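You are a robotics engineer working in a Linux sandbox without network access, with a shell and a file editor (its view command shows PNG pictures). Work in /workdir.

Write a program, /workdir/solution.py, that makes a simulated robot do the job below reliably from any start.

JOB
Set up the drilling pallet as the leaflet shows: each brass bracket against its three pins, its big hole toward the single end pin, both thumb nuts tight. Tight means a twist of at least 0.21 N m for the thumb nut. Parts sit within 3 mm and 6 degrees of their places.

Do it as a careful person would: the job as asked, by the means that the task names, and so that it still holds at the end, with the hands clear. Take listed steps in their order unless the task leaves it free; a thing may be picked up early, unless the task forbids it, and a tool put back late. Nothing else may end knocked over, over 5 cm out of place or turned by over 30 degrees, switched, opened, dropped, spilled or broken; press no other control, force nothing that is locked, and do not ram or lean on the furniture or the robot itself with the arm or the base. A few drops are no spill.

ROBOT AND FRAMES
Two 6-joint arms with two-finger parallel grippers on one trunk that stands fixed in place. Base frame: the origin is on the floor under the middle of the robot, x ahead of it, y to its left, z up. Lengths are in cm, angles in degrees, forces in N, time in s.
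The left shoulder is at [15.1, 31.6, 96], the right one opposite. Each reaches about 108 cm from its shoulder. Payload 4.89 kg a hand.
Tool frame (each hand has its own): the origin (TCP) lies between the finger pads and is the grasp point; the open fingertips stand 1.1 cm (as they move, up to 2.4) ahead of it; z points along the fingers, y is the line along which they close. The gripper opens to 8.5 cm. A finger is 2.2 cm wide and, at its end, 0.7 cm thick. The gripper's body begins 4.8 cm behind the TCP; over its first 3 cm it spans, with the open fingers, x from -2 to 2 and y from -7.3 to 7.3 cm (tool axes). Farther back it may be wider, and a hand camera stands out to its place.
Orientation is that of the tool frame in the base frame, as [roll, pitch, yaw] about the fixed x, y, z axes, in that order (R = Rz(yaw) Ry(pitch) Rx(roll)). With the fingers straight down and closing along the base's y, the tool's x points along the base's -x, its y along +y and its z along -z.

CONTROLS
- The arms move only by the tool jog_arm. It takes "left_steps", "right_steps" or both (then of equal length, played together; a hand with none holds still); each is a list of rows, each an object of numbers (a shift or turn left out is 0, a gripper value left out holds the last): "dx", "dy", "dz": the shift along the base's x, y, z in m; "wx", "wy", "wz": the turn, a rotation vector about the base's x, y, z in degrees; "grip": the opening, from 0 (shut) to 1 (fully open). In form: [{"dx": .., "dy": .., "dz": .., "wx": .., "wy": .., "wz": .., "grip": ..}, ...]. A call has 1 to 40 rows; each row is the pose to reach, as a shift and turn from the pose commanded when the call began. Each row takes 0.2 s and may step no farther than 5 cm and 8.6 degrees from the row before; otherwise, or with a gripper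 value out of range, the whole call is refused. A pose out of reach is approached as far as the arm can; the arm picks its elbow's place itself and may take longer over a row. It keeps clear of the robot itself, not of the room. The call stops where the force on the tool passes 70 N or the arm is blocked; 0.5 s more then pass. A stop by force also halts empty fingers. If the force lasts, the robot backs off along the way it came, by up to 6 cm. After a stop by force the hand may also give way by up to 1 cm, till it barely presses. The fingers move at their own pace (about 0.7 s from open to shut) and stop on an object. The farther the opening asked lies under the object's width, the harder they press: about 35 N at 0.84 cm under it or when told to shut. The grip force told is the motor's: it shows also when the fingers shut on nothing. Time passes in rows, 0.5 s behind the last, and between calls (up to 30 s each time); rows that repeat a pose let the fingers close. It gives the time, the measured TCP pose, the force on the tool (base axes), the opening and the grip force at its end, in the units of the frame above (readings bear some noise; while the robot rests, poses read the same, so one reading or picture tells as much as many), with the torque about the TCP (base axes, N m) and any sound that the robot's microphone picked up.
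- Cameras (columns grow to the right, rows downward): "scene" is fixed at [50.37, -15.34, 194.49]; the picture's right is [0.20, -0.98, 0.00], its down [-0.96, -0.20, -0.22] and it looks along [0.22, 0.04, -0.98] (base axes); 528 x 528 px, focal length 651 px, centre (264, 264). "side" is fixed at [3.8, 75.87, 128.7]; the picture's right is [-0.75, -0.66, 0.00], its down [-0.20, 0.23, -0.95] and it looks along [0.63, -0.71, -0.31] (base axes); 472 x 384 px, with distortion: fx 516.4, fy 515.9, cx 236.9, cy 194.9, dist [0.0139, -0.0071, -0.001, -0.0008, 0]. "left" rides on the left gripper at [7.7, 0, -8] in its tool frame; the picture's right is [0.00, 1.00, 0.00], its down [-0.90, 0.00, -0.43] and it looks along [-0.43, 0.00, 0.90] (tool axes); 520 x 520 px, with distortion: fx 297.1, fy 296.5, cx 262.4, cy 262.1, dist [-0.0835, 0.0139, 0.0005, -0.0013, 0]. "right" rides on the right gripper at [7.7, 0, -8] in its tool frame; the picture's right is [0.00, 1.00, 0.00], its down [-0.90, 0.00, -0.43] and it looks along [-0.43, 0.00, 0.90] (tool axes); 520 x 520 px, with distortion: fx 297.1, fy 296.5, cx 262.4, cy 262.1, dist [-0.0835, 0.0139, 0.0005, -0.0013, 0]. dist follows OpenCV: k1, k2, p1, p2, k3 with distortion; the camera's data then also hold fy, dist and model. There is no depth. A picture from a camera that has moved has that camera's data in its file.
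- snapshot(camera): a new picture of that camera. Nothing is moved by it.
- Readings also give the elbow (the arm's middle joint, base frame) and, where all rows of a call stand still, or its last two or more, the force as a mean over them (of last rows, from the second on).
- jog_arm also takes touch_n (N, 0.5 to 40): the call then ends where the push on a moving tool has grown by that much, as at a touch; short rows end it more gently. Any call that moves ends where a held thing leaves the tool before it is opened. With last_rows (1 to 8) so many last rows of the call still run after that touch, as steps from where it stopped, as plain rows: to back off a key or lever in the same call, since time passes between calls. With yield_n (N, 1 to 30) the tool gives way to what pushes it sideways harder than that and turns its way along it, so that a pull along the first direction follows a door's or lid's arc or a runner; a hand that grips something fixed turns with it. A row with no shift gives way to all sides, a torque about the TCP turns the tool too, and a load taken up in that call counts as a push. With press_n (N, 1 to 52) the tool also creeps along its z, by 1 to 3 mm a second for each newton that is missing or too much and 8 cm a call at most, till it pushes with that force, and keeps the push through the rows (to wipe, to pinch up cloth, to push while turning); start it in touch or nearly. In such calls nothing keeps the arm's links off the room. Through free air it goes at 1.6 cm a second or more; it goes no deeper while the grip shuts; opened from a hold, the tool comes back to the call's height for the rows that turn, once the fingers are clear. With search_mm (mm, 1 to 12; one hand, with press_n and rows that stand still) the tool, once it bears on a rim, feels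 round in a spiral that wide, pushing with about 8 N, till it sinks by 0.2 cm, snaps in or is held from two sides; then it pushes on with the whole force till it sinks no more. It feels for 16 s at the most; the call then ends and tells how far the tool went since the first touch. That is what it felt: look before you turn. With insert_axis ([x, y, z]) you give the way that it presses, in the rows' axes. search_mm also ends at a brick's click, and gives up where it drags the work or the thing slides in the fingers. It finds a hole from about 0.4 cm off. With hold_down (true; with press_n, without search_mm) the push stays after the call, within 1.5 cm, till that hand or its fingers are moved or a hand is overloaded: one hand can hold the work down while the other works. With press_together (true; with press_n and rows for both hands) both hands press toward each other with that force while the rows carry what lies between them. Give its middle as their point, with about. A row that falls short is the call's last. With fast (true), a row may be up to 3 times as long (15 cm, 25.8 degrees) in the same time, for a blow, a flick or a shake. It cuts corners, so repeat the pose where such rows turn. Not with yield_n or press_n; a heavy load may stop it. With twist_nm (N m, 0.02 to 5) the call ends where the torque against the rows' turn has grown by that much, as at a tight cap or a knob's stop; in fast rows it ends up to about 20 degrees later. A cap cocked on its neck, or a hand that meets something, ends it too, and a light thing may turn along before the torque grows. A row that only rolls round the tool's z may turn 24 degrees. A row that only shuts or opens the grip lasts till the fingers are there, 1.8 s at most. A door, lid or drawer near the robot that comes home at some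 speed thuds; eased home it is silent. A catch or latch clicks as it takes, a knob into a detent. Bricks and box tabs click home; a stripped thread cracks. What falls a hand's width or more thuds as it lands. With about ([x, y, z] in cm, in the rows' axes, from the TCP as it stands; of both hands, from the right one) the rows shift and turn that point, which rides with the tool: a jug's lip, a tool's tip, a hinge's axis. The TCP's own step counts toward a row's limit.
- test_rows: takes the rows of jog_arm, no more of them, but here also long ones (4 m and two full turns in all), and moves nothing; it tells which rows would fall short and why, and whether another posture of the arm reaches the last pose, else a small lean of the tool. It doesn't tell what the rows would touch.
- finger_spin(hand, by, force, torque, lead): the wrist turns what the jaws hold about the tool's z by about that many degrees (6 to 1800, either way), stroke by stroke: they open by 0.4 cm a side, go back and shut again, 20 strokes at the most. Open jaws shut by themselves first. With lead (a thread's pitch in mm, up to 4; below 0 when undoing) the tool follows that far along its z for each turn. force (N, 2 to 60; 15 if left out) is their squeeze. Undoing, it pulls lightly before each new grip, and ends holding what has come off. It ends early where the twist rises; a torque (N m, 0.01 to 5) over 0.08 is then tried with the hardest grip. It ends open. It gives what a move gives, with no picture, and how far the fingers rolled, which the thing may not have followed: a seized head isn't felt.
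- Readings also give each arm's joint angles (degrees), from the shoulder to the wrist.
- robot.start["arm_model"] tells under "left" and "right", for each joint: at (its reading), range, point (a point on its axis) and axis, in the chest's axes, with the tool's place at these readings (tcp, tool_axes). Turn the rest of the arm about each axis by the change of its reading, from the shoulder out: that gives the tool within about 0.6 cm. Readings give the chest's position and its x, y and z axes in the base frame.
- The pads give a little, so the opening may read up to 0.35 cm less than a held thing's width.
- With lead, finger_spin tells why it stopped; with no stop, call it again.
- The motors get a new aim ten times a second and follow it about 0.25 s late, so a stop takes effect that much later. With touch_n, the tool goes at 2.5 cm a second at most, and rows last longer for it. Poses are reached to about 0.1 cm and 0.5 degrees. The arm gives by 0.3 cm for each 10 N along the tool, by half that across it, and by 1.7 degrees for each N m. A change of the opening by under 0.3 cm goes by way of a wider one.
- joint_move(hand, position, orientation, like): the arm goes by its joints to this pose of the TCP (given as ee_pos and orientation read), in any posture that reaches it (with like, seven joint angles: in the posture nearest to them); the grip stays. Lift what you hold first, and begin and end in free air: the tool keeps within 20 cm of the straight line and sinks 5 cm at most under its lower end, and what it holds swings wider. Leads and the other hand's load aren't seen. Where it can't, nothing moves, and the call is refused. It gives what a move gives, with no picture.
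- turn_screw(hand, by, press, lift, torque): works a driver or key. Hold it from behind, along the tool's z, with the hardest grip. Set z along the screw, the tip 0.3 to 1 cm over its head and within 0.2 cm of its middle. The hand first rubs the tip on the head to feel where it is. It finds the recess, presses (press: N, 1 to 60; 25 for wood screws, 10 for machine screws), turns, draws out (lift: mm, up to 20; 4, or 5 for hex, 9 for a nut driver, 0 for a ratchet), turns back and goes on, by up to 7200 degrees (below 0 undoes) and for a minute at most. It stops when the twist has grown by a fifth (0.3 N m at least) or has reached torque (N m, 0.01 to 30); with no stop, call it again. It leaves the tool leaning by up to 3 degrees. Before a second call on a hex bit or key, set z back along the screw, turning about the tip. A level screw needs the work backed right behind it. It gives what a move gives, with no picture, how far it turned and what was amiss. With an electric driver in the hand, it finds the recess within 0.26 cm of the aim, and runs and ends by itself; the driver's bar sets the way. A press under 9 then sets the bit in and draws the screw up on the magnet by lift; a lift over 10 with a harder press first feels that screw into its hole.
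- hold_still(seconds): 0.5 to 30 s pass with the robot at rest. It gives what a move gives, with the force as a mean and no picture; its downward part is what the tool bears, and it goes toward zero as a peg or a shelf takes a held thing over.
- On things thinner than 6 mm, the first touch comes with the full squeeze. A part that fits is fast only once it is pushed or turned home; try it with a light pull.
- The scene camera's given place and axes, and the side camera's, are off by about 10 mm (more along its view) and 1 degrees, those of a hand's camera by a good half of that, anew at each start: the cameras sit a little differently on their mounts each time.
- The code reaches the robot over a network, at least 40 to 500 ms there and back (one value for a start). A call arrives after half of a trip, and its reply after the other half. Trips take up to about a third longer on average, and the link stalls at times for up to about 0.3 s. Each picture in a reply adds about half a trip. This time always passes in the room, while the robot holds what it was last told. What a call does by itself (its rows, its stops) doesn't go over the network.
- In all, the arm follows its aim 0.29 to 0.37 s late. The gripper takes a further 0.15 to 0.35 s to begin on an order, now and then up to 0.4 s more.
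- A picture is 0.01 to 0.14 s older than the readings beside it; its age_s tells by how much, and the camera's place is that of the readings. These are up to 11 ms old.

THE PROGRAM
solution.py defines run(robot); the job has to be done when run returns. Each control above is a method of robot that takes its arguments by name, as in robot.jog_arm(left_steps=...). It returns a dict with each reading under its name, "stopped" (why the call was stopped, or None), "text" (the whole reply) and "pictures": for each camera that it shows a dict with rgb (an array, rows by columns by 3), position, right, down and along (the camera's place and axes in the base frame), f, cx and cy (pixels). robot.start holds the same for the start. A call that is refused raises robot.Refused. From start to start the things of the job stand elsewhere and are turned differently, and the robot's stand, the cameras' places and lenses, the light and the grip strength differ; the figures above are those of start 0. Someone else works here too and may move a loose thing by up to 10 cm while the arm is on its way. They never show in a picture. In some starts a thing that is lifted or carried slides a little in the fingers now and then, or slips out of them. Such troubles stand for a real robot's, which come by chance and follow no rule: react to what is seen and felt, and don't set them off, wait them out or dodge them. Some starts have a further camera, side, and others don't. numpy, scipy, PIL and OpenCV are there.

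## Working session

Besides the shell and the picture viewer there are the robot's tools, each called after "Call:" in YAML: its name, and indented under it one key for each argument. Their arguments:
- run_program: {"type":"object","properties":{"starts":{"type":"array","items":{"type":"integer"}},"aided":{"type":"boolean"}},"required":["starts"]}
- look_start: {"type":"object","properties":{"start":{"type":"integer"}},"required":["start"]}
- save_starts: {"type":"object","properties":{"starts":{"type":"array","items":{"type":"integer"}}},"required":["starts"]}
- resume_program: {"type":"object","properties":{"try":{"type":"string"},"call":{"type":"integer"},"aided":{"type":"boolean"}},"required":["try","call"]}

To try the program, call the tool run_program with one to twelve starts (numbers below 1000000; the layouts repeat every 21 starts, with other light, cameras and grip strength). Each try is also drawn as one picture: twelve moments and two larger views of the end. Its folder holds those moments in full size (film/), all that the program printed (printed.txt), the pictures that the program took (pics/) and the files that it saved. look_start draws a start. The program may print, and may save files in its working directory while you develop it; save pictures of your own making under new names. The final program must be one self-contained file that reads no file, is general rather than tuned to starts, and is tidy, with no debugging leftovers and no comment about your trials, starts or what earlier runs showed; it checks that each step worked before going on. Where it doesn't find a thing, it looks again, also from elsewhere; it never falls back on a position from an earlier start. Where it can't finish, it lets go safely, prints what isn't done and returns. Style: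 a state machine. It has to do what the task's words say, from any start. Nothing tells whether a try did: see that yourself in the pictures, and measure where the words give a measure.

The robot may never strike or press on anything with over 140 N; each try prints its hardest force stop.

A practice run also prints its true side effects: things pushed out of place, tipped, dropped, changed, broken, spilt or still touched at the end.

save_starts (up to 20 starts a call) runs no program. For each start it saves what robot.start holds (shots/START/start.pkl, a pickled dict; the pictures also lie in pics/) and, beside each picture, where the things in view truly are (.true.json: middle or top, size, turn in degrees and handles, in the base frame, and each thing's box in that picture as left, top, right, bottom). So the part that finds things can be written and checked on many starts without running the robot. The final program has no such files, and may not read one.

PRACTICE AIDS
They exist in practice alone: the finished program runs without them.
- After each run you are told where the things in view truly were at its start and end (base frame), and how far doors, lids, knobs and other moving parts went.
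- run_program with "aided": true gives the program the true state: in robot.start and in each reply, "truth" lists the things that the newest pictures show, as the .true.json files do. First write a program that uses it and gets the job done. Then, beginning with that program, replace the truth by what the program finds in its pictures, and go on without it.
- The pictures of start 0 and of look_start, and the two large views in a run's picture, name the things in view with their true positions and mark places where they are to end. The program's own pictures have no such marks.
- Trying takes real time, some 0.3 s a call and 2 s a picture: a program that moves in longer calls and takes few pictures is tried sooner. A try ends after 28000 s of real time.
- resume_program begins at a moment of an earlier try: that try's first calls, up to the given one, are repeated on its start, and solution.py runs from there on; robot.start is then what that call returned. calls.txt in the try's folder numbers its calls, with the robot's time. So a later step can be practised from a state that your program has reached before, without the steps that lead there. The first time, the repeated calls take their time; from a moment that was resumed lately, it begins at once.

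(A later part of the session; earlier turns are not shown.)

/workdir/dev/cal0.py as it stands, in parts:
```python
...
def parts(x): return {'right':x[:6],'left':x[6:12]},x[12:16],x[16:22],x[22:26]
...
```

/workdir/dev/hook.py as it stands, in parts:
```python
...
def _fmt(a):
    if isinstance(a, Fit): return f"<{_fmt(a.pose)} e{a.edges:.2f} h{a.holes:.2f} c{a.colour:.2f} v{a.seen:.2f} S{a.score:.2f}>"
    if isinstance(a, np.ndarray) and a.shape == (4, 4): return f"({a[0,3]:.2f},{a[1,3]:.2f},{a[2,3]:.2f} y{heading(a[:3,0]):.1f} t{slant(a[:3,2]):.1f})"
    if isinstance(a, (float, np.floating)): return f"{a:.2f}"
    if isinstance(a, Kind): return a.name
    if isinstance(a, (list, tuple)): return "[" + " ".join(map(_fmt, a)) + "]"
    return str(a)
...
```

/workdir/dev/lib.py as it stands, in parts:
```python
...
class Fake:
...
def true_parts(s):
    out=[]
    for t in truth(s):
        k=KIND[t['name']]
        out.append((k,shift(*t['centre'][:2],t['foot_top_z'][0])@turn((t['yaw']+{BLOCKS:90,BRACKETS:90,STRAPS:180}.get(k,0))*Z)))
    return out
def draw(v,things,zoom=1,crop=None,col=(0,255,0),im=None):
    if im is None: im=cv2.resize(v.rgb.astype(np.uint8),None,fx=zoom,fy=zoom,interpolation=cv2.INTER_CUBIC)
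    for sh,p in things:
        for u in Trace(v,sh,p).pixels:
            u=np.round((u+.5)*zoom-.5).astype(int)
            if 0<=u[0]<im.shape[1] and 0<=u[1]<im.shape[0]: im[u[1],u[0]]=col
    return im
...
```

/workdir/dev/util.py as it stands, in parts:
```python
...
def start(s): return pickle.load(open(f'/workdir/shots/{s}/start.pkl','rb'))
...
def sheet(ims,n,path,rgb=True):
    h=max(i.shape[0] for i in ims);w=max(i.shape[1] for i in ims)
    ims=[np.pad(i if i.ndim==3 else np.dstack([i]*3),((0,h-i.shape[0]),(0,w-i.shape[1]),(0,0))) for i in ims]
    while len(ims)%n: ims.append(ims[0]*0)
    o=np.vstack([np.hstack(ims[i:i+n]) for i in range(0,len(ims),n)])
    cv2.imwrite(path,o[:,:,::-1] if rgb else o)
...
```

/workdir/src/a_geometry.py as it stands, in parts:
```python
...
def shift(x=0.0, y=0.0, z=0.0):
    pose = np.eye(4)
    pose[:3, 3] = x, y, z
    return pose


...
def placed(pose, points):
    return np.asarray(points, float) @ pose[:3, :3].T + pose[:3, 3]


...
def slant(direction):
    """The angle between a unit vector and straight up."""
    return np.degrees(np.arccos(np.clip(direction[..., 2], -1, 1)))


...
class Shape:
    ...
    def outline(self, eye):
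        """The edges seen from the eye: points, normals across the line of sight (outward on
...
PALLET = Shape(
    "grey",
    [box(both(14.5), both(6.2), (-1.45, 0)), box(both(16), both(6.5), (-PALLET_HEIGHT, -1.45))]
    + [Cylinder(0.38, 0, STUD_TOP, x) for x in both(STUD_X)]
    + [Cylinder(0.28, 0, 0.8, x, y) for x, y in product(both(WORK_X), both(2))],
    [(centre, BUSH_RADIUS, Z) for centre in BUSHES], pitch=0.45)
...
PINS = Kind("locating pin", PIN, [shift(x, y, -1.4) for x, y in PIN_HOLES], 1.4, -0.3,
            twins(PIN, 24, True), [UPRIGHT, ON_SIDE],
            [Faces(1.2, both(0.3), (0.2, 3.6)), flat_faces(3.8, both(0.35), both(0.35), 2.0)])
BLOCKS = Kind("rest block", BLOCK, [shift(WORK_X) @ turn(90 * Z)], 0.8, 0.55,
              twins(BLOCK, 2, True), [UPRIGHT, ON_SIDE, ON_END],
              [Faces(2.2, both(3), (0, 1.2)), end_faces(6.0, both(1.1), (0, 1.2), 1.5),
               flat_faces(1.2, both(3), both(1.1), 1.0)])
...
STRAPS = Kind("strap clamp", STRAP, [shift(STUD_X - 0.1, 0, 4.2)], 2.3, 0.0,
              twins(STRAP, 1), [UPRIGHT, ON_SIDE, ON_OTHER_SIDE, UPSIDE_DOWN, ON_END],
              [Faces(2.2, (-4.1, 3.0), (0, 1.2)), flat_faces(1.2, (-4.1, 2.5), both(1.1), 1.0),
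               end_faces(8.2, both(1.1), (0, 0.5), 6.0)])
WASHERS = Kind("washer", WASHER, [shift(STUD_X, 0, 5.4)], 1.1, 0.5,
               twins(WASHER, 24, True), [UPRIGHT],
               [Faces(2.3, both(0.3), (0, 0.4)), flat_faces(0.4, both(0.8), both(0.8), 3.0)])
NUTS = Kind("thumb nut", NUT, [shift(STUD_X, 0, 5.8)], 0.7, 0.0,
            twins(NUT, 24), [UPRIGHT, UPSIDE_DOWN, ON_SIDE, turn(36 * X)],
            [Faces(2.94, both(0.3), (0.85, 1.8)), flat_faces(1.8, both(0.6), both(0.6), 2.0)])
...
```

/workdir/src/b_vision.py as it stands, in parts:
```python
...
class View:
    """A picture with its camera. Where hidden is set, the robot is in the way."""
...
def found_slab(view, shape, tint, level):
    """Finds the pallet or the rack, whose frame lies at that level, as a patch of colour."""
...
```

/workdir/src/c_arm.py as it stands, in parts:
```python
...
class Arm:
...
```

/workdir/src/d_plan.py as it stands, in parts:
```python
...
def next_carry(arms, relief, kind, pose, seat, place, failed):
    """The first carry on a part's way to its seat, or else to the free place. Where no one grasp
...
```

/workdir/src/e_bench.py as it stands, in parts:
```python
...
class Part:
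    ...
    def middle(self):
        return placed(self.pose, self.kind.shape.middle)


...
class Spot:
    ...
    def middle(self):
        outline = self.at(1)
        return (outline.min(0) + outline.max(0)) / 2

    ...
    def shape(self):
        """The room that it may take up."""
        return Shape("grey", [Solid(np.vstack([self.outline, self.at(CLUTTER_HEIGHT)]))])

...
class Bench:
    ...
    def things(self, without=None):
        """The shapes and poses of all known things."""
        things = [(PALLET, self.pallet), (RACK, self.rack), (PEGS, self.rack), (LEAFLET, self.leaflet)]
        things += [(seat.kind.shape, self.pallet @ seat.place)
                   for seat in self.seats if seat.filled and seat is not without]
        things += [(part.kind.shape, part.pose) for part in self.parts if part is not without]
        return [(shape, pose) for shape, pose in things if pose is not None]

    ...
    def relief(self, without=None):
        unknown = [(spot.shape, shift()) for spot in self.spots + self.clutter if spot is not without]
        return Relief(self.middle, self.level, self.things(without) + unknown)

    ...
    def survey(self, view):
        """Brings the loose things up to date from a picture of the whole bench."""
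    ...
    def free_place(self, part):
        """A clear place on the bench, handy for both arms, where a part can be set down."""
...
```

```bash
cd /workdir && cat src/f_job.py
```

```text
# ---------------------------------------------------------------- the job

USUAL_BENCH_HEIGHT = 75
TIGHT, PROOF = 0.36, 0.27  # N m: the twist that the nuts are given, and the one that they must then stand
MOST_TROUBLES = 8  # in a row, with no seat filled between them
MOST_SPINS = 6


class Job:
    """Each state is a method that does one step, checks it, and returns the next state."""

    def __init__(self, robot):
        self.robot = robot
        self.arms = [Arm(robot, "right"), Arm(robot, "left")]
        self.bench = self.scene_pose = None
        self.views = []
        self.part = self.seat = self.carry = None
        self.held = None  # the pose of the part in the tool's frame
        self.failed = []  # the poses of the tool in which a grasp did not work
        self.troubles = self.spins = 0

    # ---- helpers

    def overview(self):
        view = View(self.robot.snapshot(camera="scene")["pictures"]["scene"])
        if self.scene_pose is not None:
            view.pose = self.scene_pose
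        return view

    def park(self, arm):
        if norm((arm.pose - arm.home)[:3, 3]) > 1:
            relief = self.bench.relief() if self.bench else Relief(arm.home[:3, 3], USUAL_BENCH_HEIGHT, [])
            arm.travel(arm.home, relief)

    def use(self, arm):
        """Makes way for an arm to work."""
        for other in self.arms:
            if other is not arm:
                self.park(other)
        self.arm = arm
        if not arm.calibrated:
            self.calibrate(arm)

    def calibrate(self, arm):
        """Looks at the pallet's bushes from several sides, to learn how the hand's camera sits
        and where the pallet is."""
        bench, shots = self.bench, []
        relief, pallet = bench.relief(), bench.pallet

        def wish(poses, toward):
            if not shots:
                return slant(toward) / 30
            gaps = [norm((poses - tool)[:, :3, :3] * (1, 0, 2.5), axis=(1, 2)) for _, tool, _ in shots]
            return -1.5 * np.min(gaps, axis=0) + ramp(slant(toward), 40, 55)

        for distance in (36, 26, 26, 26, 26):
            arm.travel(viewpoint(arm, relief, pallet[:3, 3], distance, wish)[1], relief, FULL_OPENING)
            view = arm.look()
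            bushes = bush_pixels(view, pallet, 2.5 if shots else 7)
            if len(bushes) >= (1 if shots else 4):
                shots.append((view, arm.pose, bushes))
                arm.mount, pallet, _ = adjusted(shots, arm.mount, pallet)
        shots = [(view, tool, bush_pixels(view, pallet, 1) or bushes) for view, tool, bushes in shots]
        if len(shots) < 4:
            raise Trouble("the pallet's bushes are not to be seen")
        arm.mount, pallet, error = adjusted(shots, arm.mount, pallet)
        trace("calibrated", arm.side, [len(s[2]) for s in shots], error, pallet)
        if error > 0.5:
            raise Trouble("the views of the pallet disagree")
        if any(other.calibrated for other in self.arms):
            arm.bias = (bench.pallet - pallet)[:3, 3]
        else:
            bench.pallet = pallet
        for view, tool, _ in shots:
            view.pose = shift(*arm.bias) @ tool @ arm.mount
            self.views.append(view)
        arm.calibrated = True

    def look_at(self, place, distance, wish, without=None):
        """Takes a close view of a place with the hand that is best able to, if either is."""
        relief = self.bench.relief(without)
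        choices = {arm: viewpoint(arm, relief, place, distance, wish) for arm in self.arms}
        arm = min(self.arms, key=lambda arm: choices[arm][0] + (arm is not self.arm))
        if np.isinf(choices[arm][0]):
            return []
        self.use(arm)
        arm.travel(choices[arm][1], self.bench.relief(), FULL_OPENING)
        self.views = self.views[-11:] + [arm.look()]
        return self.views[-1:]

    def look_again(self, place, views, distance=23, without=None):
        """Takes a view of a place from another side than the given views."""
        def wish(poses, toward):
            likeness = [toward @ unit(view.eye - place) for view in views]
            return abs(slant(toward) - 28) / 15 + 6 * np.max(likeness, axis=0) if views else slant(toward) / 15

        return self.look_at(place, distance, wish, without)

    def views_of(self, place, half):
        """The nearest of the recent views that show a place and its surroundings."""
        points = place + lattice((-half, -half, -1), (half, half, 2), 3).reshape(-1, 3)
        good = [view for view in self.views if view.shows(view.project(points)).mean() > 0.9
                and slant(unit(view.eye - place)) < 55 and norm(view.eye - place) < 42]
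        return sorted(good, key=lambda view: norm(view.eye - place))[:3]

    def views_round(self, area):
        """Close views of an area from above and from two sides."""
        views = [view for view in self.views if norm(placed(view.pose, 25 * Z) - area) < 3][:3]
        for _ in range(3 - len(views)):
            views += self.look_again(area, views, 25)
        return views

    def holding(self):
        return self.held is not None and abs(self.arm.opening - self.carry.width) < 0.4

    def height(self):
        """How far the held part is above where it is to be left, unless it has slid."""
        return (self.arm.pose @ self.held - self.carry.end)[2, 3]

    def guided(self):
        """Whether the held part is stopped to both sides, as it is in a hole."""
        arm = self.arm
        middle = arm.pose
        stopped = all(arm.slide(way * middle[:3, 1], 0.08, touch_n=3) for way in (0.4, -0.6))
        arm.jog([middle] * 2)
        return stopped

    def seat_fit(self, seat, views):
        """How a part is seen to lie in or near a seat."""
        pose = self.bench.pallet @ seat.place
        return found_near(views, seat.kind.shape, pose, 0.3, blockers=self.bench.around(pose[:3, 3], without=seat))

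    def let_go(self):
        self.arm.grip(self.arm.opening + OPEN_TO_LEAVE)
        self.held = None
        self.arm.slide(HOVER * Z)

    # ---- states: finding things

    def find_pallet(self):
        for arm in self.arms:
            self.park(arm)
            arm.calibrated, arm.bias = False, np.zeros(3)
        view = self.overview()
        fit = found_slab(view, PALLET, "white", USUAL_BENCH_HEIGHT + PALLET_HEIGHT)
        if fit.score < 0.3:
            raise Trouble("the pallet is not to be seen")
        self.bench = Bench(fit.pose)
        self.bench.survey(view)
        for arm in self.arms:
            self.use(arm)
        view.pose = self.scene_pose = aligned(view, fit.pose, self.bench.pallet)
        self.bench.clutter = []
        self.bench.survey(view)
        return self.take_stock

    def survey(self):
        for arm in self.arms:
            self.park(arm)
        self.views = []
        self.bench.survey(self.overview())
        return self.take_stock

    def take_stock(self):
        """Decides what has yet to be looked at before the next part can be moved."""
        bench = self.bench
        if not bench.rack_known:
            return self.read_rack
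        if bench.missing() and bench.spots:
            return self.identify
        bench.clutter, bench.spots = bench.clutter + bench.spots, []
        if not bench.pallet_known:
            return self.inspect
        return self.search if bench.missing() and bench.areas else self.choose

    def read_rack(self):
        bench = self.bench
        views = self.look_at(placed(bench.rack, RACK.middle), 25,
                             lambda poses, toward: abs(slant(toward) - 30) / 5 + 5 * abs(toward @ bench.rack[:3, 0]))
        if not views:
            raise Trouble("the rack is out of reach")
        bench.read_rack(views[0])
        return self.take_stock

    def identify(self):
        """Finds out what lies at one of the spots, from as many sides as that takes."""
        bench = self.bench
        spot = min(bench.spots, key=lambda spot: (-spot.looks, norm(spot.middle - bench.middle)))
        views = self.views_of(spot.middle, 3)
        tumbled = self.part is not None or spot.looks > 1
        kind, fit = bench.guess(spot, views if len(views) > tumbled else [], tumbled)
        sure = fit.score > SURE
        if sure and kind is BRACKETS:
            other = refined(views, BRACKET, fit.pose @ turn(180 * Z), SLIDING, bench.around(spot.middle))
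            fit, other = sorted([fit, other], key=lambda way: -way.holes)
            sure = fit.holes > other.holes + 0.25
        trace("spot", spot.middle, len(views), kind, fit)
        if sure:
            bench.spots.remove(spot)
            bench.note(kind, fit.pose)
        elif spot.looks == 3:
            bench.spots.remove(spot)
            bench.clutter.append(spot)
            bench.areas.insert(0, spot.middle)
        elif fit.score > SURE:
            self.look_at(spot.middle, 22, lambda poses, toward: 6 * ramp(abs(toward @ fit.pose[:3, 1]), 0.65, 0), spot)
        else:
            self.look_again(spot.middle, views, 22 if views else 28, spot)
        spot.looks += 1
        return self.take_stock

    def inspect(self):
        """Looks whether a part has fallen into its seat, or a bracket has been knocked from its own."""
        bench = self.bench
        due = [seat for seat in bench.open_seats if seat.kind is bench.open_seats[0].kind is not NUTS]
        doubtful = [seat for seat in bench.seats if seat.kind is BRACKETS and seat.filled
                    or seat in due and seat.kind in bench.missing()]
        for seat in doubtful:
            station = min(bench.stations, key=lambda place: norm(place - (bench.pallet @ seat.place)[:3, 3]))
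            views = self.views_round(station)
            fit = self.seat_fit(seat, views[1:] or views)
            trace("inspected", seat.kind, seat.filled, fit, apart(seat.kind.shape, fit.pose, bench.pallet @ seat.place))
            seat.filled = fit.score > 0.45 and bench.sits(seat, fit.pose)
        bench.pallet_known = True
        return self.take_stock

    def search(self):
        """Searches the next area for missing parts, however they may lie."""
        bench = self.bench
        area = bench.areas.pop(0)
        views = self.views_round(area)
        for kind in bench.missing() if len(views) > 1 else []:
            fit = bench.stray(kind, area, views)
            trace("stray", area, kind, fit, placed(fit.pose, kind.shape.middle))
            if fit.score > SURE:
                bench.note(kind, fit.pose)
                bench.areas.insert(0, area)
                break
        return self.take_stock

    # ---- states: moving a part

    def choose(self):
        """Picks the next seat in the leaflet's order, a part for it and the way to carry it. What
        has fallen on the pallet is first put on the bench."""
        bench = self.bench
        if not bench.open_seats:
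            return self.finish
        kind = bench.open_seats[0].kind
        seats = sorted((seat for seat in bench.open_seats if seat.kind is kind),
                       key=lambda seat: (bench.pallet @ seat.place)[1, 3])
        parts = sorted((part for part in bench.parts if part.kind is kind), key=lambda part: (part.racked, part.middle[1]))
        fallen = [(part, None) for part in bench.parts if not part.racked and not lies_flat(part, bench.level)]
        for self.part, self.seat in fallen + list(product(parts, seats)):
            self.carry = next_carry(self.arms, bench.relief(without=self.part), self.part.kind, self.part.pose,
                                    self.seat and bench.pallet @ self.seat.place, bench.free_place(self.part), self.failed)
            if self.carry.arm:
                trace("CARRY", self.part.kind, self.carry.arm.side, self.carry.cost, self.carry.seats, self.carry.width, self.part.pose, self.carry.end, "tool", self.carry.start @ self.carry.grasp, self.carry.end @ self.carry.grasp)
                return self.approach
        raise Trouble(f"no {kind.name} can be {'grasped' if parts else 'found'}")

    def approach(self):
        """Goes over the part and looks where exactly it lies."""
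        part, carry = self.part, self.carry
        just_seen = self.troubles and self.views_of(part.middle, 1)
        self.use(carry.arm)
        self.views = []
        self.arm.travel(shift(z=HOVER) @ carry.start @ carry.grasp, self.bench.relief(), carry.width + OPEN_TO_TAKE)
        self.bench.parts.remove(part)
        fit = found_near([self.arm.look()], part.kind.shape, carry.start, 0.5, blockers=self.bench.around(part.middle))
        trace("aim", fit, apart(part.kind.shape, fit.pose, carry.start))
        if fit.edges > SURE:
            carry.start = fit.pose
        elif not just_seen:
            raise Trouble(f"the {part.kind.name} is not where it was")
        return self.take

    def take(self):
        """Lines the fingers up just over the part, lowers them round it and shuts them."""
        arm, carry, kind = self.arm, self.carry, self.part.kind
        target = carry.start @ carry.grasp
        self.failed.append(target)
        fingers = placed(target, hand(carry.width, carry.width)[0].corners)
        depth = placed(carry.start, kind.shape.corners)[:, 2].max() - fingers[:, 2].min()
        for goal, sag in ((shift(z=depth + 0.4) @ target, 0.3), (target, 0.12)):
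            if arm.sink(goal):
                break
            arm.settle(goal, slack=min(0.15, (FULL_OPENING - carry.width) / 5), sag=sag)
        if (arm.pose - target)[2, 3] > 0.3:
            raise Trouble(f"the fingers met something beside the {kind.name}")
        error = inv(target) @ arm.pose
        arm.grip(0)
        self.held = inv(carry.grasp @ shift(*error[:3, 3] * (1, 0, 1)) @ turn(turn_of(error) * Y))
        if not self.holding():
            raise Trouble(f"the fingers missed the {kind.name}")
        self.failed.pop()
        return self.bring

    def bring(self):
        """Carries the part over its place."""
        arm, carry, kind = self.arm, self.carry, self.part.kind
        relief, target = self.bench.relief(), carry.end @ inv(self.held)
        room = relief.hand_room(target[None], carry.width, carry.width, 1.5)[0]
        over = shift(z=CARRY_HEIGHT + max(kind.entry * carry.seats, -room)) @ target
        arm.travel(over, relief, load=placed(self.held, kind.shape.skin[::3]))
        if not self.holding():
            raise Trouble(f"the {kind.name} slipped")
        return self.insert if carry.seats else self.set_down

    def set_down(self):
        """Leaves the part on the bench and looks how it lies."""
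        arm, carry, kind = self.arm, self.carry, self.part.kind
        arm.sink(shift(z=-0.6) @ carry.end @ inv(self.held))
        self.let_go()
        self.views = [arm.look()]
        fit = found_near(self.views, kind.shape, carry.end, 0.5, blockers=self.bench.around(carry.end[:3, 3]))
        trace("set down", fit, apart(kind.shape, fit.pose, carry.end))
        if self.seat is None or fit.score < SURE:
            return self.survey
        self.bench.note(kind, fit.pose)
        return self.choose

    def insert(self):
        """Lowers the part into its seat, feeling for the way in where it catches. A part that has
        slid in the fingers comes to rest with the hand that much higher."""
        arm, carry, kind = self.arm, self.carry, self.part.kind
        aside = shift(-0.2, -0.2) if kind is BRACKETS else shift()
        over = shift(z=kind.entry + 0.3) @ carry.end @ aside @ inv(self.held)
        if arm.sink(over):
            over[2, 3] = arm.pose[2, 3] + 0.4
            arm.jog([over] * 2)
        arm.settle(over, self.held[:3, 3], 0.07)
        trace("over", (arm.pose @ self.held - carry.end)[:3, 3])
        arm.slide(-(self.height() + 0.3) * Z, 0.3, touch_n=TOUCH)
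        trace("in", (arm.pose @ self.held - carry.end)[:3, 3])
        if not self.holding():
            raise Trouble(f"the {kind.name} slipped")
        if kind is NUTS:
            self.spins = 0
            return self.tighten
        if kind is BRACKETS:
            return self.push_home
        if self.height() > max(0.5, kind.entry - 0.9):
            arm.jog([arm.pose] * 3, search_mm=4, **PRESS_DOWN)
            trace("SEARCHED", (arm.pose @ self.held - carry.end)[:3, 3])
        if self.height() > 0.5 and kind in (BLOCKS, STRAPS):
            arm.jog([arm.pose @ self.held @ turn(angle * Z) @ inv(self.held)
                     for angle in 4 * np.sin(np.radians(range(0, 361, 15)))], **PRESS_DOWN)
            arm.slide(-(self.height() + 0.3) * Z, 0.3, touch_n=3)
            trace("WIGGLED", (arm.pose @ self.held - carry.end)[:3, 3])
        if self.holding() and (self.height() < 0.6 or kind in (PINS, POSTS) and self.guided()):
            return self.release
        raise Trouble(f"the {kind.name} does not go in")

    def push_home(self):
        """Slides the bracket against the two side pins, then against the end pin."""
        for axis in (1, 0):
            stopped = self.arm.slide(0.7 * self.carry.end[:3, axis], 0.08, touch_n=3)
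            trace("pushed", (inv(self.carry.end) @ self.arm.pose @ self.held)[:3, 3])
            if not stopped:
                raise Trouble("the bracket does not meet its pins")
        return self.release

    def tighten(self):
        """Runs the nut down by some turns, until it takes the twist and stands a second try."""
        arm = self.arm
        self.spins += 1
        arm.jog([arm.pose] * 3, press_n=5)
        arm.spin(900, TIGHT)
        trace("spun", self.height())
        if arm.reply["stopped"] and arm.spin(90, PROOF):
            return self.gauge_nut
        arm.settle(shift(z=np.clip(self.height(), 0.25, NUTS.entry)) @ self.carry.end @ self.carry.grasp, slack=0.1)
        arm.grip(0)
        if not self.holding():
            raise Trouble("the thumb nut has come off")
        return self.tighten if self.spins < MOST_SPINS else self.unscrew

    def gauge_nut(self):
        """Feels with the fingertips whether the tight nut is down on its washer."""
        arm, top = self.arm, NUT.corners[:, 2].max()
        arm.slide(3 * Z)
        arm.grip(0.5)
        tips = placed(self.carry.end, top * Z)
        target = shift(*tips) @ attitude_of(arm.pose) @ shift(z=-tip_ahead(0.5))
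        touched = arm.sink(shift(z=-0.4) @ target)
        proud = (arm.pose - target)[2, 3]
        trace("gauged", touched, proud)
        if not touched:
            raise Trouble("the thumb nut has come off")
        return self.release if proud < 0.35 else self.unscrew

    def unscrew(self):
        """Takes a nut that binds or will not run down off its stud again."""
        arm = self.arm
        arm.slide(Z)
        arm.grip(self.carry.width + 1.5)
        arm.sink(shift(z=0.4) @ self.carry.end @ self.carry.grasp)
        for _ in range(2):
            if not self.holding():
                arm.spin(-1800, 2 * TIGHT)
        raise Trouble("the thumb nut does not run down")

    def release(self):
        """Lets go, backs off and looks whether the part lies in its seat."""
        seat = self.seat
        self.let_go()
        views = [self.arm.look()]
        fit = self.seat_fit(seat, views)
        if fit.score < SURE or not self.bench.sits(seat, fit.pose):
            fit = self.seat_fit(seat, views + self.look_again(fit.pose[:3, 3], views))
        trace("left", fit, apart(seat.kind.shape, fit.pose, self.bench.pallet @ seat.place))
        if fit.score < 0.45 or not self.bench.sits(seat, fit.pose):
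            raise Trouble(f"the {seat.kind.name} is not in its place")
        seat.filled, self.troubles, self.failed = True, 0, []
        return self.choose

    # ---- states: after a trouble, and the end

    def recover(self):
        """Frees the hand, and has the bench looked over anew."""
        arm, bench = self.arm, self.bench
        self.troubles += 1
        if self.troubles > MOST_TROUBLES:
            return self.finish if self.troubles < MOST_TROUBLES + 3 else self.report
        if self.scene_pose is None:
            return self.find_pallet
        bench.pallet_known = False
        bench.rack_known &= not {PINS, WASHERS} & set(bench.missing())
        if not self.holding():
            self.let_go()
            return self.survey
        arm.slide(3 * Z, 0.5)
        self.seat, self.carry.seats = None, False
        self.carry.end = put_down_pose(arm, bench.relief(), self.part.kind.shape, self.held, bench.free_place(self.part))
        return self.bring

    def finish(self):
        if self.holding():
            self.arm.sink(shift(z=self.bench.level - self.arm.pose[2, 3]) @ self.arm.pose)
        if self.held is not None:
            self.let_go()
        for arm in self.arms:
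            self.park(arm)
        return self.report

    def report(self):
        if self.bench is None:
            print("Not done: the pallet was not found.")
        elif self.bench.open_seats:
            print("Not done:", ", ".join(seat.kind.name for seat in self.bench.open_seats))
        else:
            print("Done: the pallet is set up and both thumb nuts are tight.")


def run(robot):
    job = Job(robot)
    state = job.find_pallet
    while state:
        try:
            state = state()
        except (Trouble, robot.Refused) as trouble:
            print(f"Trouble: {trouble}")
            state = job.recover
```

```bash
cd /workdir && cat dev/lib.py dev/hook.py dev/build.py dev/util.py dev/lg dev/t_hand.py dev/t_survey.py; ls runs shots
```

```text
import sys,time,glob; sys.path.insert(0,'/workdir/dev')
from util import *
for _f in sorted(glob.glob('/workdir/src/*.py')): exec(compile(open(_f).read(),_f,'exec'))
class Fake:
    def __init__(s,n): s.start=start(n)
KIND={'locating pin':PINS,'rest block':BLOCKS,'brass bracket':BRACKETS,'heel post':POSTS,'strap clamp':STRAPS,'thick washer':WASHERS}
def true_parts(s):
    out=[]
    for t in truth(s):
        k=KIND[t['name']]
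        out.append((k,shift(*t['centre'][:2],t['foot_top_z'][0])@turn((t['yaw']+{BLOCKS:90,BRACKETS:90,STRAPS:180}.get(k,0))*Z)))
    return out
def draw(v,things,zoom=1,crop=None,col=(0,255,0),im=None):
    if im is None: im=cv2.resize(v.rgb.astype(np.uint8),None,fx=zoom,fy=zoom,interpolation=cv2.INTER_CUBIC)
    for sh,p in things:
        for u in Trace(v,sh,p).pixels:
            u=np.round((u+.5)*zoom-.5).astype(int)
            if 0<=u[0]<im.shape[1] and 0<=u[1]<im.shape[0]: im[u[1],u[0]]=col
    return im
import io as _io
_h=open('/workdir/dev/hook.py').read()
exec(_h[_h.index('def _fmt'):_h.index('def trace')])
def trace(*a): print(*map(_fmt,a))
class _U(pickle.Unpickler):
    def persistent_load(s,k): return None if k=='robot' else globals()[k]
class Run:
    def __init__(s,n,st='*'):
        s.dir=glob.glob(f'/workdir/runs/{n:03d}_start{st}')[0];s.start=int(s.dir.split('start')[1].split('_')[0]);d=pickle.load(open(s.dir+'/dump.pkl','rb'))
        s.info={v['n']:v for v in d['views']};s.states=d['states']
        snaps=[int(l.split()[0]) for l in open(s.dir+'/log.txt') if '.snap' in l]
        fs=sorted(glob.glob(s.dir+'/pics/*.png'),key=lambda f:int(os.path.basename(f).split('_')[0]))
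        s.files=dict(zip(snaps,fs[len(fs)-len(snaps):]))
    def job(s,n=None,name=None):
        k=[k for k in s.states if (n is None or k[0]<=n) and name in(None,k[1])][-1]
        j=Job.__new__(Job);j.__dict__.update(_U(_io.BytesIO(s.states[k])).load());return j
    def view(s,n):
        v=View(loadpic(s.files[n]))
        if n in s.info:
            i=s.info[n];v.pose=i['pose'];f,k,b=hand(*[round(i['opening'],1)]*2)
            v.hidden[:]=v.silhouette([placed(i['tool'],x.corners) for x in f.solids+k.solids+b.solids[:1]],3)
        else: v.pose=s.job().scene_pose
        return v
    def scenes(s): return [n for n in s.files if n not in s.info]


# ======== development hook (not part of the final program)
import pickle as _pk, time as _time, zlib as _zl, base64 as _b64, io as _io, traceback as _tb, weakref as _wr, resource as _rs
cv2.setNumThreads(1)
np.set_printoptions(suppress=True, linewidth=200, precision=2)
_LOG = open("log.txt", "w"); _G = dict(n=0, t=0, truth=None, views=[], job=None)
def _fmt(a):
    if isinstance(a, Fit): return f"<{_fmt(a.pose)} e{a.edges:.2f} h{a.holes:.2f} c{a.colour:.2f} v{a.seen:.2f} S{a.score:.2f}>"
    if isinstance(a, np.ndarray) and a.shape == (4, 4): return f"({a[0,3]:.2f},{a[1,3]:.2f},{a[2,3]:.2f} y{heading(a[:3,0]):.1f} t{slant(a[:3,2]):.1f})"
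    if isinstance(a, (float, np.floating)): return f"{a:.2f}"
    if isinstance(a, Kind): return a.name
    if isinstance(a, (list, tuple)): return "[" + " ".join(map(_fmt, a)) + "]"
    return str(a)
def trace(*a):
    print(f"{_G['n']:3d} {_G['t']:.0f}s", *map(_fmt, a), file=_LOG, flush=True)
class _P(_pk.Pickler):
    def persistent_id(s, o):
        if isinstance(o, _Spy): return "robot"
        if isinstance(o, (Kind, Shape)):
            for k, v in globals().items():
                if v is o: return k
        if isinstance(o, type) and globals().get(o.__name__) is o: return o.__name__
class _U(_pk.Unpickler):
    def persistent_load(s, k): return _G["robot"] if k == "robot" else globals()[k]
class _Spy:
    def __init__(s, r): s._r = r; s.start = r.start; s.Refused = r.Refused
    def __getattr__(s, name):
        def call(**kw):
            r = getattr(s._r, name)(**kw); _G["n"] += 1; _G["t"] = r.get("time", _G["t"])
            if "truth" in r: _G["truth"] = r["truth"]
            if name == "snapshot": trace("  .snap", kw["camera"])
            else:
                side = kw.get("hand") or ("left" if "left_steps" in kw else "right")
                trace("  ." + name[:4], side[0], len(kw.get(side + "_steps", ())), {k: v for k, v in kw.items() if "steps" not in k} or "", r[side + "_ee_pos"], "F", r[side + "_wrist_force"], "T", r[side + "_ft_torque"], "o", r[side + "_opening"], r["stopped"] or "", {k: v for k, v in r.items() if not k.startswith(("left", "right", "chest", "text", "truth", "time", "stopped", "pictures"))} or "")
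            return r
        return call
_look = Arm.look
def _look2(self):
    v = _look(self); _G["views"].append(dict(n=_G["n"], side=self.side, pose=v.pose, tool=self.pose, opening=self.opening, truth=_G["truth"], view=_wr.ref(v))); return v
def _poses():
    for v in _G["views"]:
        if v["view"](): v["pose"] = v["view"]().pose
def _dump():
    _pk.dump(dict(views=[{k: x for k, x in v.items() if k != "view"} for v in _G["views"]], states=_STATES), open("dump.pkl", "wb"))
Arm.look = _look2
def _state(job):
    d = dict(job.__dict__); d["views"] = []
    for k, v in d.items():
        if isinstance(v, (View, Relief)) or callable(v) and k != "robot": d[k] = None
    f = _io.BytesIO(); _P(f).dump(d); return f.getvalue()
_STATES = {}
def _wrap(name):
    f = getattr(Job, name)
    def g(self):
        _G["job"] = self; _STATES[_G["n"], name] = _state(self); t = _time.process_time()
        trace("==", name); _poses()
        if name == "choose": _dump()
        try: return f(self)
        except Trouble as e: trace("!! TROUBLE", e); raise
        finally:
            if _time.process_time() - t > 5: trace("   cpu", _time.process_time() - t)
    g.__name__ = name
    setattr(Job, name, g)
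_names = list(Job.__dict__)
for _n in _names[_names.index("find_pallet"):]:
    if callable(Job.__dict__[_n]) and Job.__dict__[_n].__code__.co_argcount == 1: _wrap(_n)
_run = run; _RESUME = None
def run(robot):
    robot = _G["robot"] = _Spy(robot)
    if _RESUME:
        _G["n"], name, blob = _RESUME
        def first(self):
            self.__dict__.update(_U(_io.BytesIO(_zl.decompress(_b64.b64decode(blob)))).load())
            for a in self.arms: a.reply = robot.start
            return getattr(self, name)
        Job.find_pallet = first
    try: _run(robot)
    except Exception: trace(_tb.format_exc()); raise
    finally:
        _STATES[_G["n"], "end"] = _state(_G["job"])
        _dump()
        print("calls", _G["n"], "time", _G["t"], "cpu", round(_time.process_time()), "MB", _rs.getrusage(0).ru_maxrss // 1024)
"""build.py [final] | [extra.py ...] [resume RUN CALL [STATE]]"""
import sys,glob,re,pickle,zlib,base64
a=sys.argv[1:]
src=''.join(open(f).read() for f in sorted(glob.glob('/workdir/src/*.py')))
if a==['final']:
    src=re.sub(r'^ *trace\(.*\n','',src,flags=re.M)
else:
    src+=open('/workdir/dev/hook.py').read()
    for f in a:
        if f.endswith('.py'): src+=open(f).read()
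    if 'resume' in a:
        r=a[a.index('resume')+1:]
        d='/workdir/runs/'+r[0];S=pickle.load(open(d+'/dump.pkl','rb'))['states']
        k=[k for k in S if k[0]==int(r[1])][0];print(d,k)
        src+=f"\n_RESUME=({k[0]},{(r[2] if r[2:] else k[1])!r},{base64.b64encode(zlib.compress(S[k]))!r})\n"
open('/workdir/solution.py','w').write(src)
import pickle, json, glob, os, cv2, numpy as np
np.set_printoptions(suppress=True, linewidth=200, precision=3)
def start(s): return pickle.load(open(f'/workdir/shots/{s}/start.pkl','rb'))
def truth(s):
    seen={}
    for f in glob.glob(f'/workdir/shots/{s}/pics/*.true.json'):
        for t in json.load(open(f))['things']: seen[(t['name'],tuple(t['centre']))]=t
    return list(seen.values())
def loadpic(f):
    j=json.load(open(f[:-4]+'.json'))
    for k in ('position','right','down','along','dist'):
        if k in j: j[k]=np.array(j[k],float)
    j['rgb']=cv2.imread(f)[:,:,::-1].copy(); return j
def proj(c,P):
    q=(np.asarray(P,float)-c['position'])@np.array([c['right'],c['down'],c['along']]).T
    x,y=q[...,0]/q[...,2],q[...,1]/q[...,2]
    k1,k2,p1,p2,k3=c.get('dist',np.zeros(5)); r=x*x+y*y; g=1+r*(k1+r*(k2+r*k3))
    return np.stack([c['f']*(x*g+2*p1*x*y+p2*(r+2*x*x))+c['cx'],c.get('fy',c['f'])*(y*g+p1*(r+2*y*y)+2*p2*x*y)+c['cy']],-1)
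def sheet(ims,n,path,rgb=True):
    h=max(i.shape[0] for i in ims);w=max(i.shape[1] for i in ims)
    ims=[np.pad(i if i.ndim==3 else np.dstack([i]*3),((0,h-i.shape[0]),(0,w-i.shape[1]),(0,0))) for i in ims]
    while len(ims)%n: ims.append(ims[0]*0)
    o=np.vstack([np.hstack(ims[i:i+n]) for i in range(0,len(ims),n)])
    cv2.imwrite(path,o[:,:,::-1] if rgb else o)
def lastrun(k=-1): return sorted(glob.glob('/workdir/runs/*'),key=lambda d:int(os.path.basename(d).split('_')[0]))[k]
#!/bin/bash
# lg RUN START [from call [to call]]
f=$(ls -d /workdir/runs/$(printf %03d $1)_start$2 /workdir/runs/$(printf %03d $1)_start$2_* 2>/dev/null)/log.txt
if [ -z "$3" ]; then grep -v -e '  \.' -e '==' -e socket $f | sed 's/ tool (.*t\([0-9.]*\)) (.*t\([0-9.]*\))/ lean \1 \2/' | cut -c1-210; else awk -v a=$3 -v b=${4:-9999} '$1+0>=a && $1+0<=b' $f | grep -v -e == -e socket | sed "s/stopped in row/ST/; s/(.* hand)//; s/the force on the tool changed.*/touch/; s/; the commanded pose is now.*//; s/'//g" | cut -c1-${5:-260}; fi
from lib import *
cv2.setNumThreads(1)
def true_near(R,n,kind,mid):
    tr=R.info[n]['truth']
    if not tr: return None
    th=tr if isinstance(tr,list) else tr.get('things',[])
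    th=[t for t in th if KIND.get(t['name']) is kind]
    return min(th,key=lambda t:norm(t['centre']-mid),default=None)
if __name__=='__main__':
  ims=[];out=[]
  for a in sys.argv[1:]:
    R=Run(*map(int,a.split(':')))
    for n,name in R.states:
        if name!='lower' or n not in R.info: continue
        j=R.job(n,name);i=R.info[n];j0=R.job(n,'bring');p=i['tool']@j0.held;k=j.part.kind;m=placed(p,k.shape.middle)
        t=true_near(R,n,k,m);v=R.view(n);v.hidden[:]=0;w=j.carry.width+0.1
        kept,slid=found_in_hand(v,k.shape,p,i['tool'],[(hand(w,w)[0],i['tool'])])
        ax=np.array([unit(i['tool'][:3,0]*(1,1,0)),Z]).T
        d=lambda f:(placed(f.pose,k.shape.middle)-m)@ax
        out.append((k.name,f"{k.name[:7]} {a} {n} T{((t['centre']-m)@ax).round(1) if t else ''} {t and t['tilt']} | {d(kept)[0]:.2f} {kept.edges:.2f} | {d(slid).round(2)} t{slant(slid.pose[:3,2]):.0f} {slid.edges:.2f}"))
  for _,l in sorted(out,key=lambda o:o[0]): print(l)
from lib import *
ims=[];B={}
for s in map(int,sys.argv[1:]) if sys.argv[1:] else range(40):
    t=time.time();v=View(start(s)['pictures']['scene']);LOG.clear()
    b=Bench(found_slab(v,PALLET,'white',76.2).pose);b.survey(v)
    c=[sum(p.kind is k for p in b.parts) for k in LEAFLET_ORDER]
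    print(s,c,len(b.clutter),len(b.spots),None if b.leaflet is None else b.leaflet[:2,3].round(),round(heading(b.rack[:3,0])),round(time.time()-t,1),[(l[0],*map(float,(l[1],*(l[2] or ()),l[3]))) for l in LOG if l[3]<.55])
    ims.append(draw(v,b.things()+b.clutter,2)[60:860])
sheet(ims[:4],2,'/workdir/v/a.png')
runs:
003_start2
004_start0
005_start15
006_start15
007_start15
009_start15
010_start3
010_start7
011_start0
011_start13
011_start3
012_start0
012_start13
012_start3
013_start0
013_start1
013_start13
013_start3

shots:
0
1
10
11
12
13
14
15
16
17
18
19
2
20
21
22
23
24
25
26
27
28
29
3
30
31
32
33
34
35
36
37
38
39
4
5
6
7
8
9
```

View /workdir/start0/pics/000_scene.png

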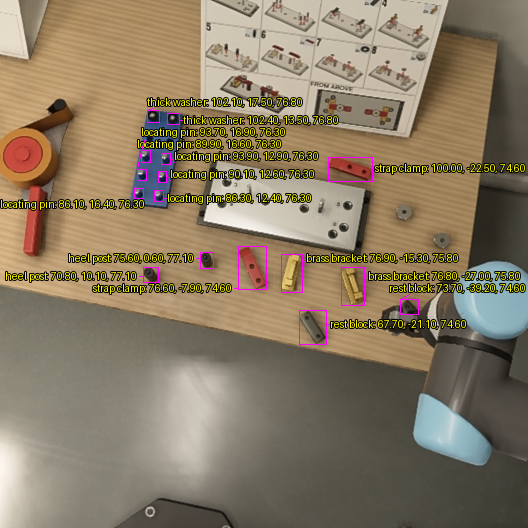

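```bash
cd /workdir/dev && cat > t_plan.py <<'EOF'
from lib import *
cv2.setNumThreads(1)
for s in map(int,sys.argv[1:]):
    t=time.time();f=Fake(s);v=View(f.start['pictures']['scene'])
    b=Bench(found_slab(v,PALLET,'white',76.2).pose);b.survey(v)
    arms=[Arm(f,'right'),Arm(f,'left')]
    tp=true_parts(s)
    # offset between scene-camera frame and truth
    ns=len(b.spots)
    d=[min((sp.middle-placed(p,k.shape.middle) for sp in b.spots),key=norm) for k,p in tp if k in(BLOCKS,STRAPS)]
    d=np.median(d,0)*(1,1,0)
    for k,p in tp: b.parts.append(Part(k,shift(*d)@p,racked=k in(PINS,WASHERS) and p[2,3]>74.1))
    rest=[sp for sp in b.spots if all(norm((sp.middle-p.middle)[:2])>4 for p in b.parts)]
    rest.sort(key=lambda sp:abs(max(cv2.minAreaRect(sp.outline[:,:2].astype(np.float32))[1])-3.7))
    for sp in rest[:2]: b.parts.append(Part(NUTS,shift(*sp.middle[:2],74)))
    b.spots=[];b.clutter=[c for c in b.clutter if c.middle[1]>20]
    out=[];tm=0
    for seat in b.seats:
        ps=sorted((p for p in b.parts if p.kind is seat.kind),key=lambda p:p.middle[1])
        if not ps: out.append('--');continue
        seat=min((x for x in b.open_seats if x.kind is seat.kind),key=lambda x:(b.pallet@x.place)[1,3])
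        p=ps[0];o=seat.kind.name[:2]
        for _ in range(3):
            t0=time.time();c=next_carry(arms,b.relief(p),p.kind,p.pose,b.pallet@seat.place,b.free_place(p),[]);tm=max(tm,time.time()-t0)
            if not c.arm: o+='!!FAIL';break
            o+=f"{c.arm.side[0].upper()}{slant(-(c.start@c.grasp)[:3,2]):.0f}"
            if c.seats: break
            p.pose=c.end;o+='>'
        out.append(o);b.parts.remove(p);seat.filled=True
    print(s,ns,len(rest),' '.join(out),f'max {tm:.0f}s',flush=True)
EOF
(timeout 550 python3 t_plan.py 0 1 2 3 4 5 6 7 8 9 10 > /tmp/p1.txt 2>&1 &) ; timeout 550 python3 t_plan.py 11 12 13 14 15 16 17 18 19 20 > /tmp/p2.txt 2>&1; sleep 15; cat /tmp/p1.txt /tmp/p2.txt
```

```text
0 10 2 loR15 loR20 loL25 loL20 loL5 loL15 reR30 reR30 brR0 brR5 heR0 heR0 stR25 stR5 waL30 waL20 thR0 thR5 max 11s
1 9 2 loR0 loR0 loR0 loR0 loR0 loR0 reR25 reL0>L30 brR0>R0 brR0 heR15 heR15 stR0 stR0 waR10 waR10 thR0 thR10 max 2s
2 10 2 loR0 loR0 loR0 loR0 loR0 loR0 reR30 reL30 brR0 brR0 heR10 heL25 stR0 stR5 waR5 waR10 thR0 thR0 max 2s
3 10 2 loR0 loR0 loR5 loR0 loL0 loL5 reR30 reL30 brR0 brR0 heR15 heR15 stR0 stR5 waR25 waL10 thR0 thR0 max 2s
4 10 3 loR0 loR5 loR10 loR0 loR5 loL0 reR25 reR25 brR0>R0 brR0 heR0 heR0 stR0 stR10 waL30 waL10 thR0 thR0 max 2s
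5 11 3 loR5 loR10 loR15 loR15 loL5 loL15 reR30 reL30 brR0 brR10 heR25 heL25 stR0 stR20 waR35 waL15 thR0 thR10 max 2s
6 10 2 loR5 loR0 loR0 loR10 loL5 loL0 reR30 reR30 brR0>R0 brR0 heR15 heL20 stR0 stR0 waR20 waL10 thR10 thR5 max 3s
7 10 2 loR15 loR10 loR5 loL25 loL15 loL10 reR35>R30 reL30 brR0 brR15 heR0 heR10 stR0 st!!FAIL waL35 waL20 thR0 thR10 max 6s
8 12 4 loR0 loR0 loR0 loR0 loR0 loR0 reR25 reL0>L30 brR0>R0 brR0 heL30 heL20 stR0 stR0 waR0 waR5 thR5 thR5 max 2s
9 8 2 loR0 loR5 loR15 loR5 loL5 loL15 reR25 reR30 brR0>R0 brR0 heR0 heR0 stR0 stR0 waR40 waL20 thR0 thR10 max 2s
11 10 2 loR20 loR10 loR10 loL5 loL0 loL0 reL20>R30 reL30 brR0 brR0 heR0 heR0 stR0 stR0 waL20 waL5 thR0 thR5 max 11s
12 10 2 loR0 loR0 loR0 loR5 loR5 loR0 reR30 reL5>L25 brR0 brR0 heR0 heR15 stR0 stR0 waR15 waL10 thR0 thR5 max 2s
13 15 7 loR0 loR5 loR10 loL0 loL0 loL0 reR30 reL30 brL0>R0 brR0 heR0 heL0 stR0 stR0 waL15 waL0 thR0 thL0 max 2s
14 11 3 loR0 loR0 loR5 loR0 loL0 loL5 reR30 reL25 brR0 brR0 heR0 heR0 stR10 stR0 waL25 waL5 thR0 thR0 max 2s
15 10 3 loR5 loR0 loR0 loR5 loR5 loR0 reR30 reL30 brR0 brR0 heR0 heR0 stR0 stR0 waR20 waL20 thR25>R0 thR0 max 2s
16 12 4 loR0 loR0 loR0 loR0 loR0 loR0 reR30 reL30 brR0>R0 brR0 heR15 heR20 stR0 stR0 waR0 waR0 thR0 thR0 max 2s
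17 11 3 loR20 loR20 loR10 loL20 loL5 loL15 reR25 reL30 brR0>R0 brR10 heR35 heR5 stR0 st!!FAIL waR30 waL15 thR5 thR10 max 9s
18 11 3 loR0 loR0 loR0 loR0 loR0 loL0 reR30 reR30 brR0>R0 brR0 heR10 heR15 stR0 stR0 waR10 waL10 thR0 thR0 max 2s
19 10 2 loR0 loR0 loR0 loR0 loR0 loR0 reR30 reR30 brR0>R0 brR0 heR0 heR0 stR0 stR0 waR15 waL10 thR0 thR5 max 2s
20 14 5 loR25 loR20 loL25 loL25 loL15 loL5 reR30 reR25 brR0 brR10 heR0 heL20 stR0 stR10 waL30 waL20 thR5 thR10 max 2s
```

```bash
cd /workdir/dev && cat > t.py <<'EOF'
from lib import *
ims=[]
for s in (7,17,28,38):
    f=Fake(s);v=View(f.start['pictures']['scene'])
    b=Bench(found_slab(v,PALLET,'white',76.2).pose);b.survey(v)
    print(s,_fmt(b.pallet),_fmt(b.leaflet),[_fmt(p) for k,p in true_parts(s) if k is STRAPS])
    ims.append(draw(v,b.things(),2)[100:700,200:1000])
sheet(ims[:2],2,'/workdir/v/a.png')
EOF
python3 t.py; cat /tmp/p1.txt | tail -1
```

```text
10 12 4 loR0 loR0 loR5 loR0 loR0 loR5 reR25 reL40 brR15 brR0 heR0 heR0 stR0 stR0 waR20 waL15 thR5 thR0 max 1sTraceback (most recent call last):
  File "/workdir/dev/t.py", line 6, in <module>
    print(s,_fmt(b.pallet),_fmt(b.leaflet),[_fmt(p) for k,p in true_parts(s) if k is STRAPS])
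            ^^^^
NameError: name '_fmt' is not defined
```

View /workdir/v/a.png

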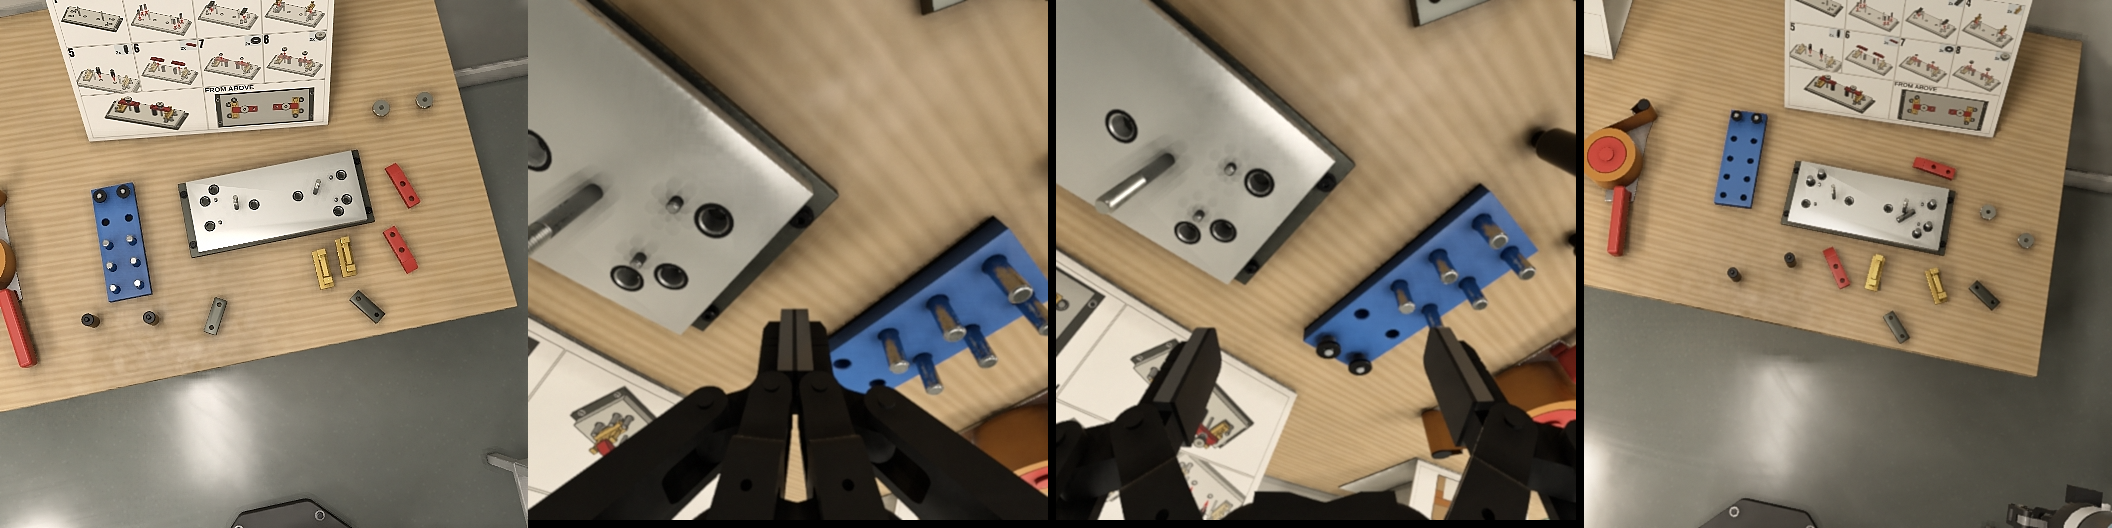

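```bash
cd /workdir/dev && echo "fmt=_fmt" >> lib.py && sed -i 's/_fmt/fmt/g' t.py && python3 t.py
```

```text
7 (91.48,-11.34,76.20 y89.9 t0.0) (114.98,-11.75,74.00 y-1.0 t0.0) ['(106.80,-15.60,74.00 y117.0 t0.0)', '(73.30,-37.80,74.00 y8.0 t0.0)']
17 (90.06,-11.37,76.20 y90.4 t0.0) (109.54,-13.21,74.00 y-1.0 t0.0) ['(84.80,-36.80,74.00 y-76.0 t0.0)', '(102.50,-20.60,74.00 y-5.0 t0.0)']
28 (89.83,-12.95,76.20 y89.5 t0.0) (113.33,-13.36,74.00 y-1.0 t0.0) ['(106.70,-15.60,74.00 y117.0 t0.0)', '(73.30,-37.80,74.00 y8.0 t0.0)']
38 (89.29,-12.67,76.20 y89.7 t0.0) (109.25,-14.37,74.00 y-2.0 t0.0) ['(84.80,-36.80,74.00 y-76.0 t0.0)', '(102.50,-20.60,74.00 y-5.0 t0.0)']
```

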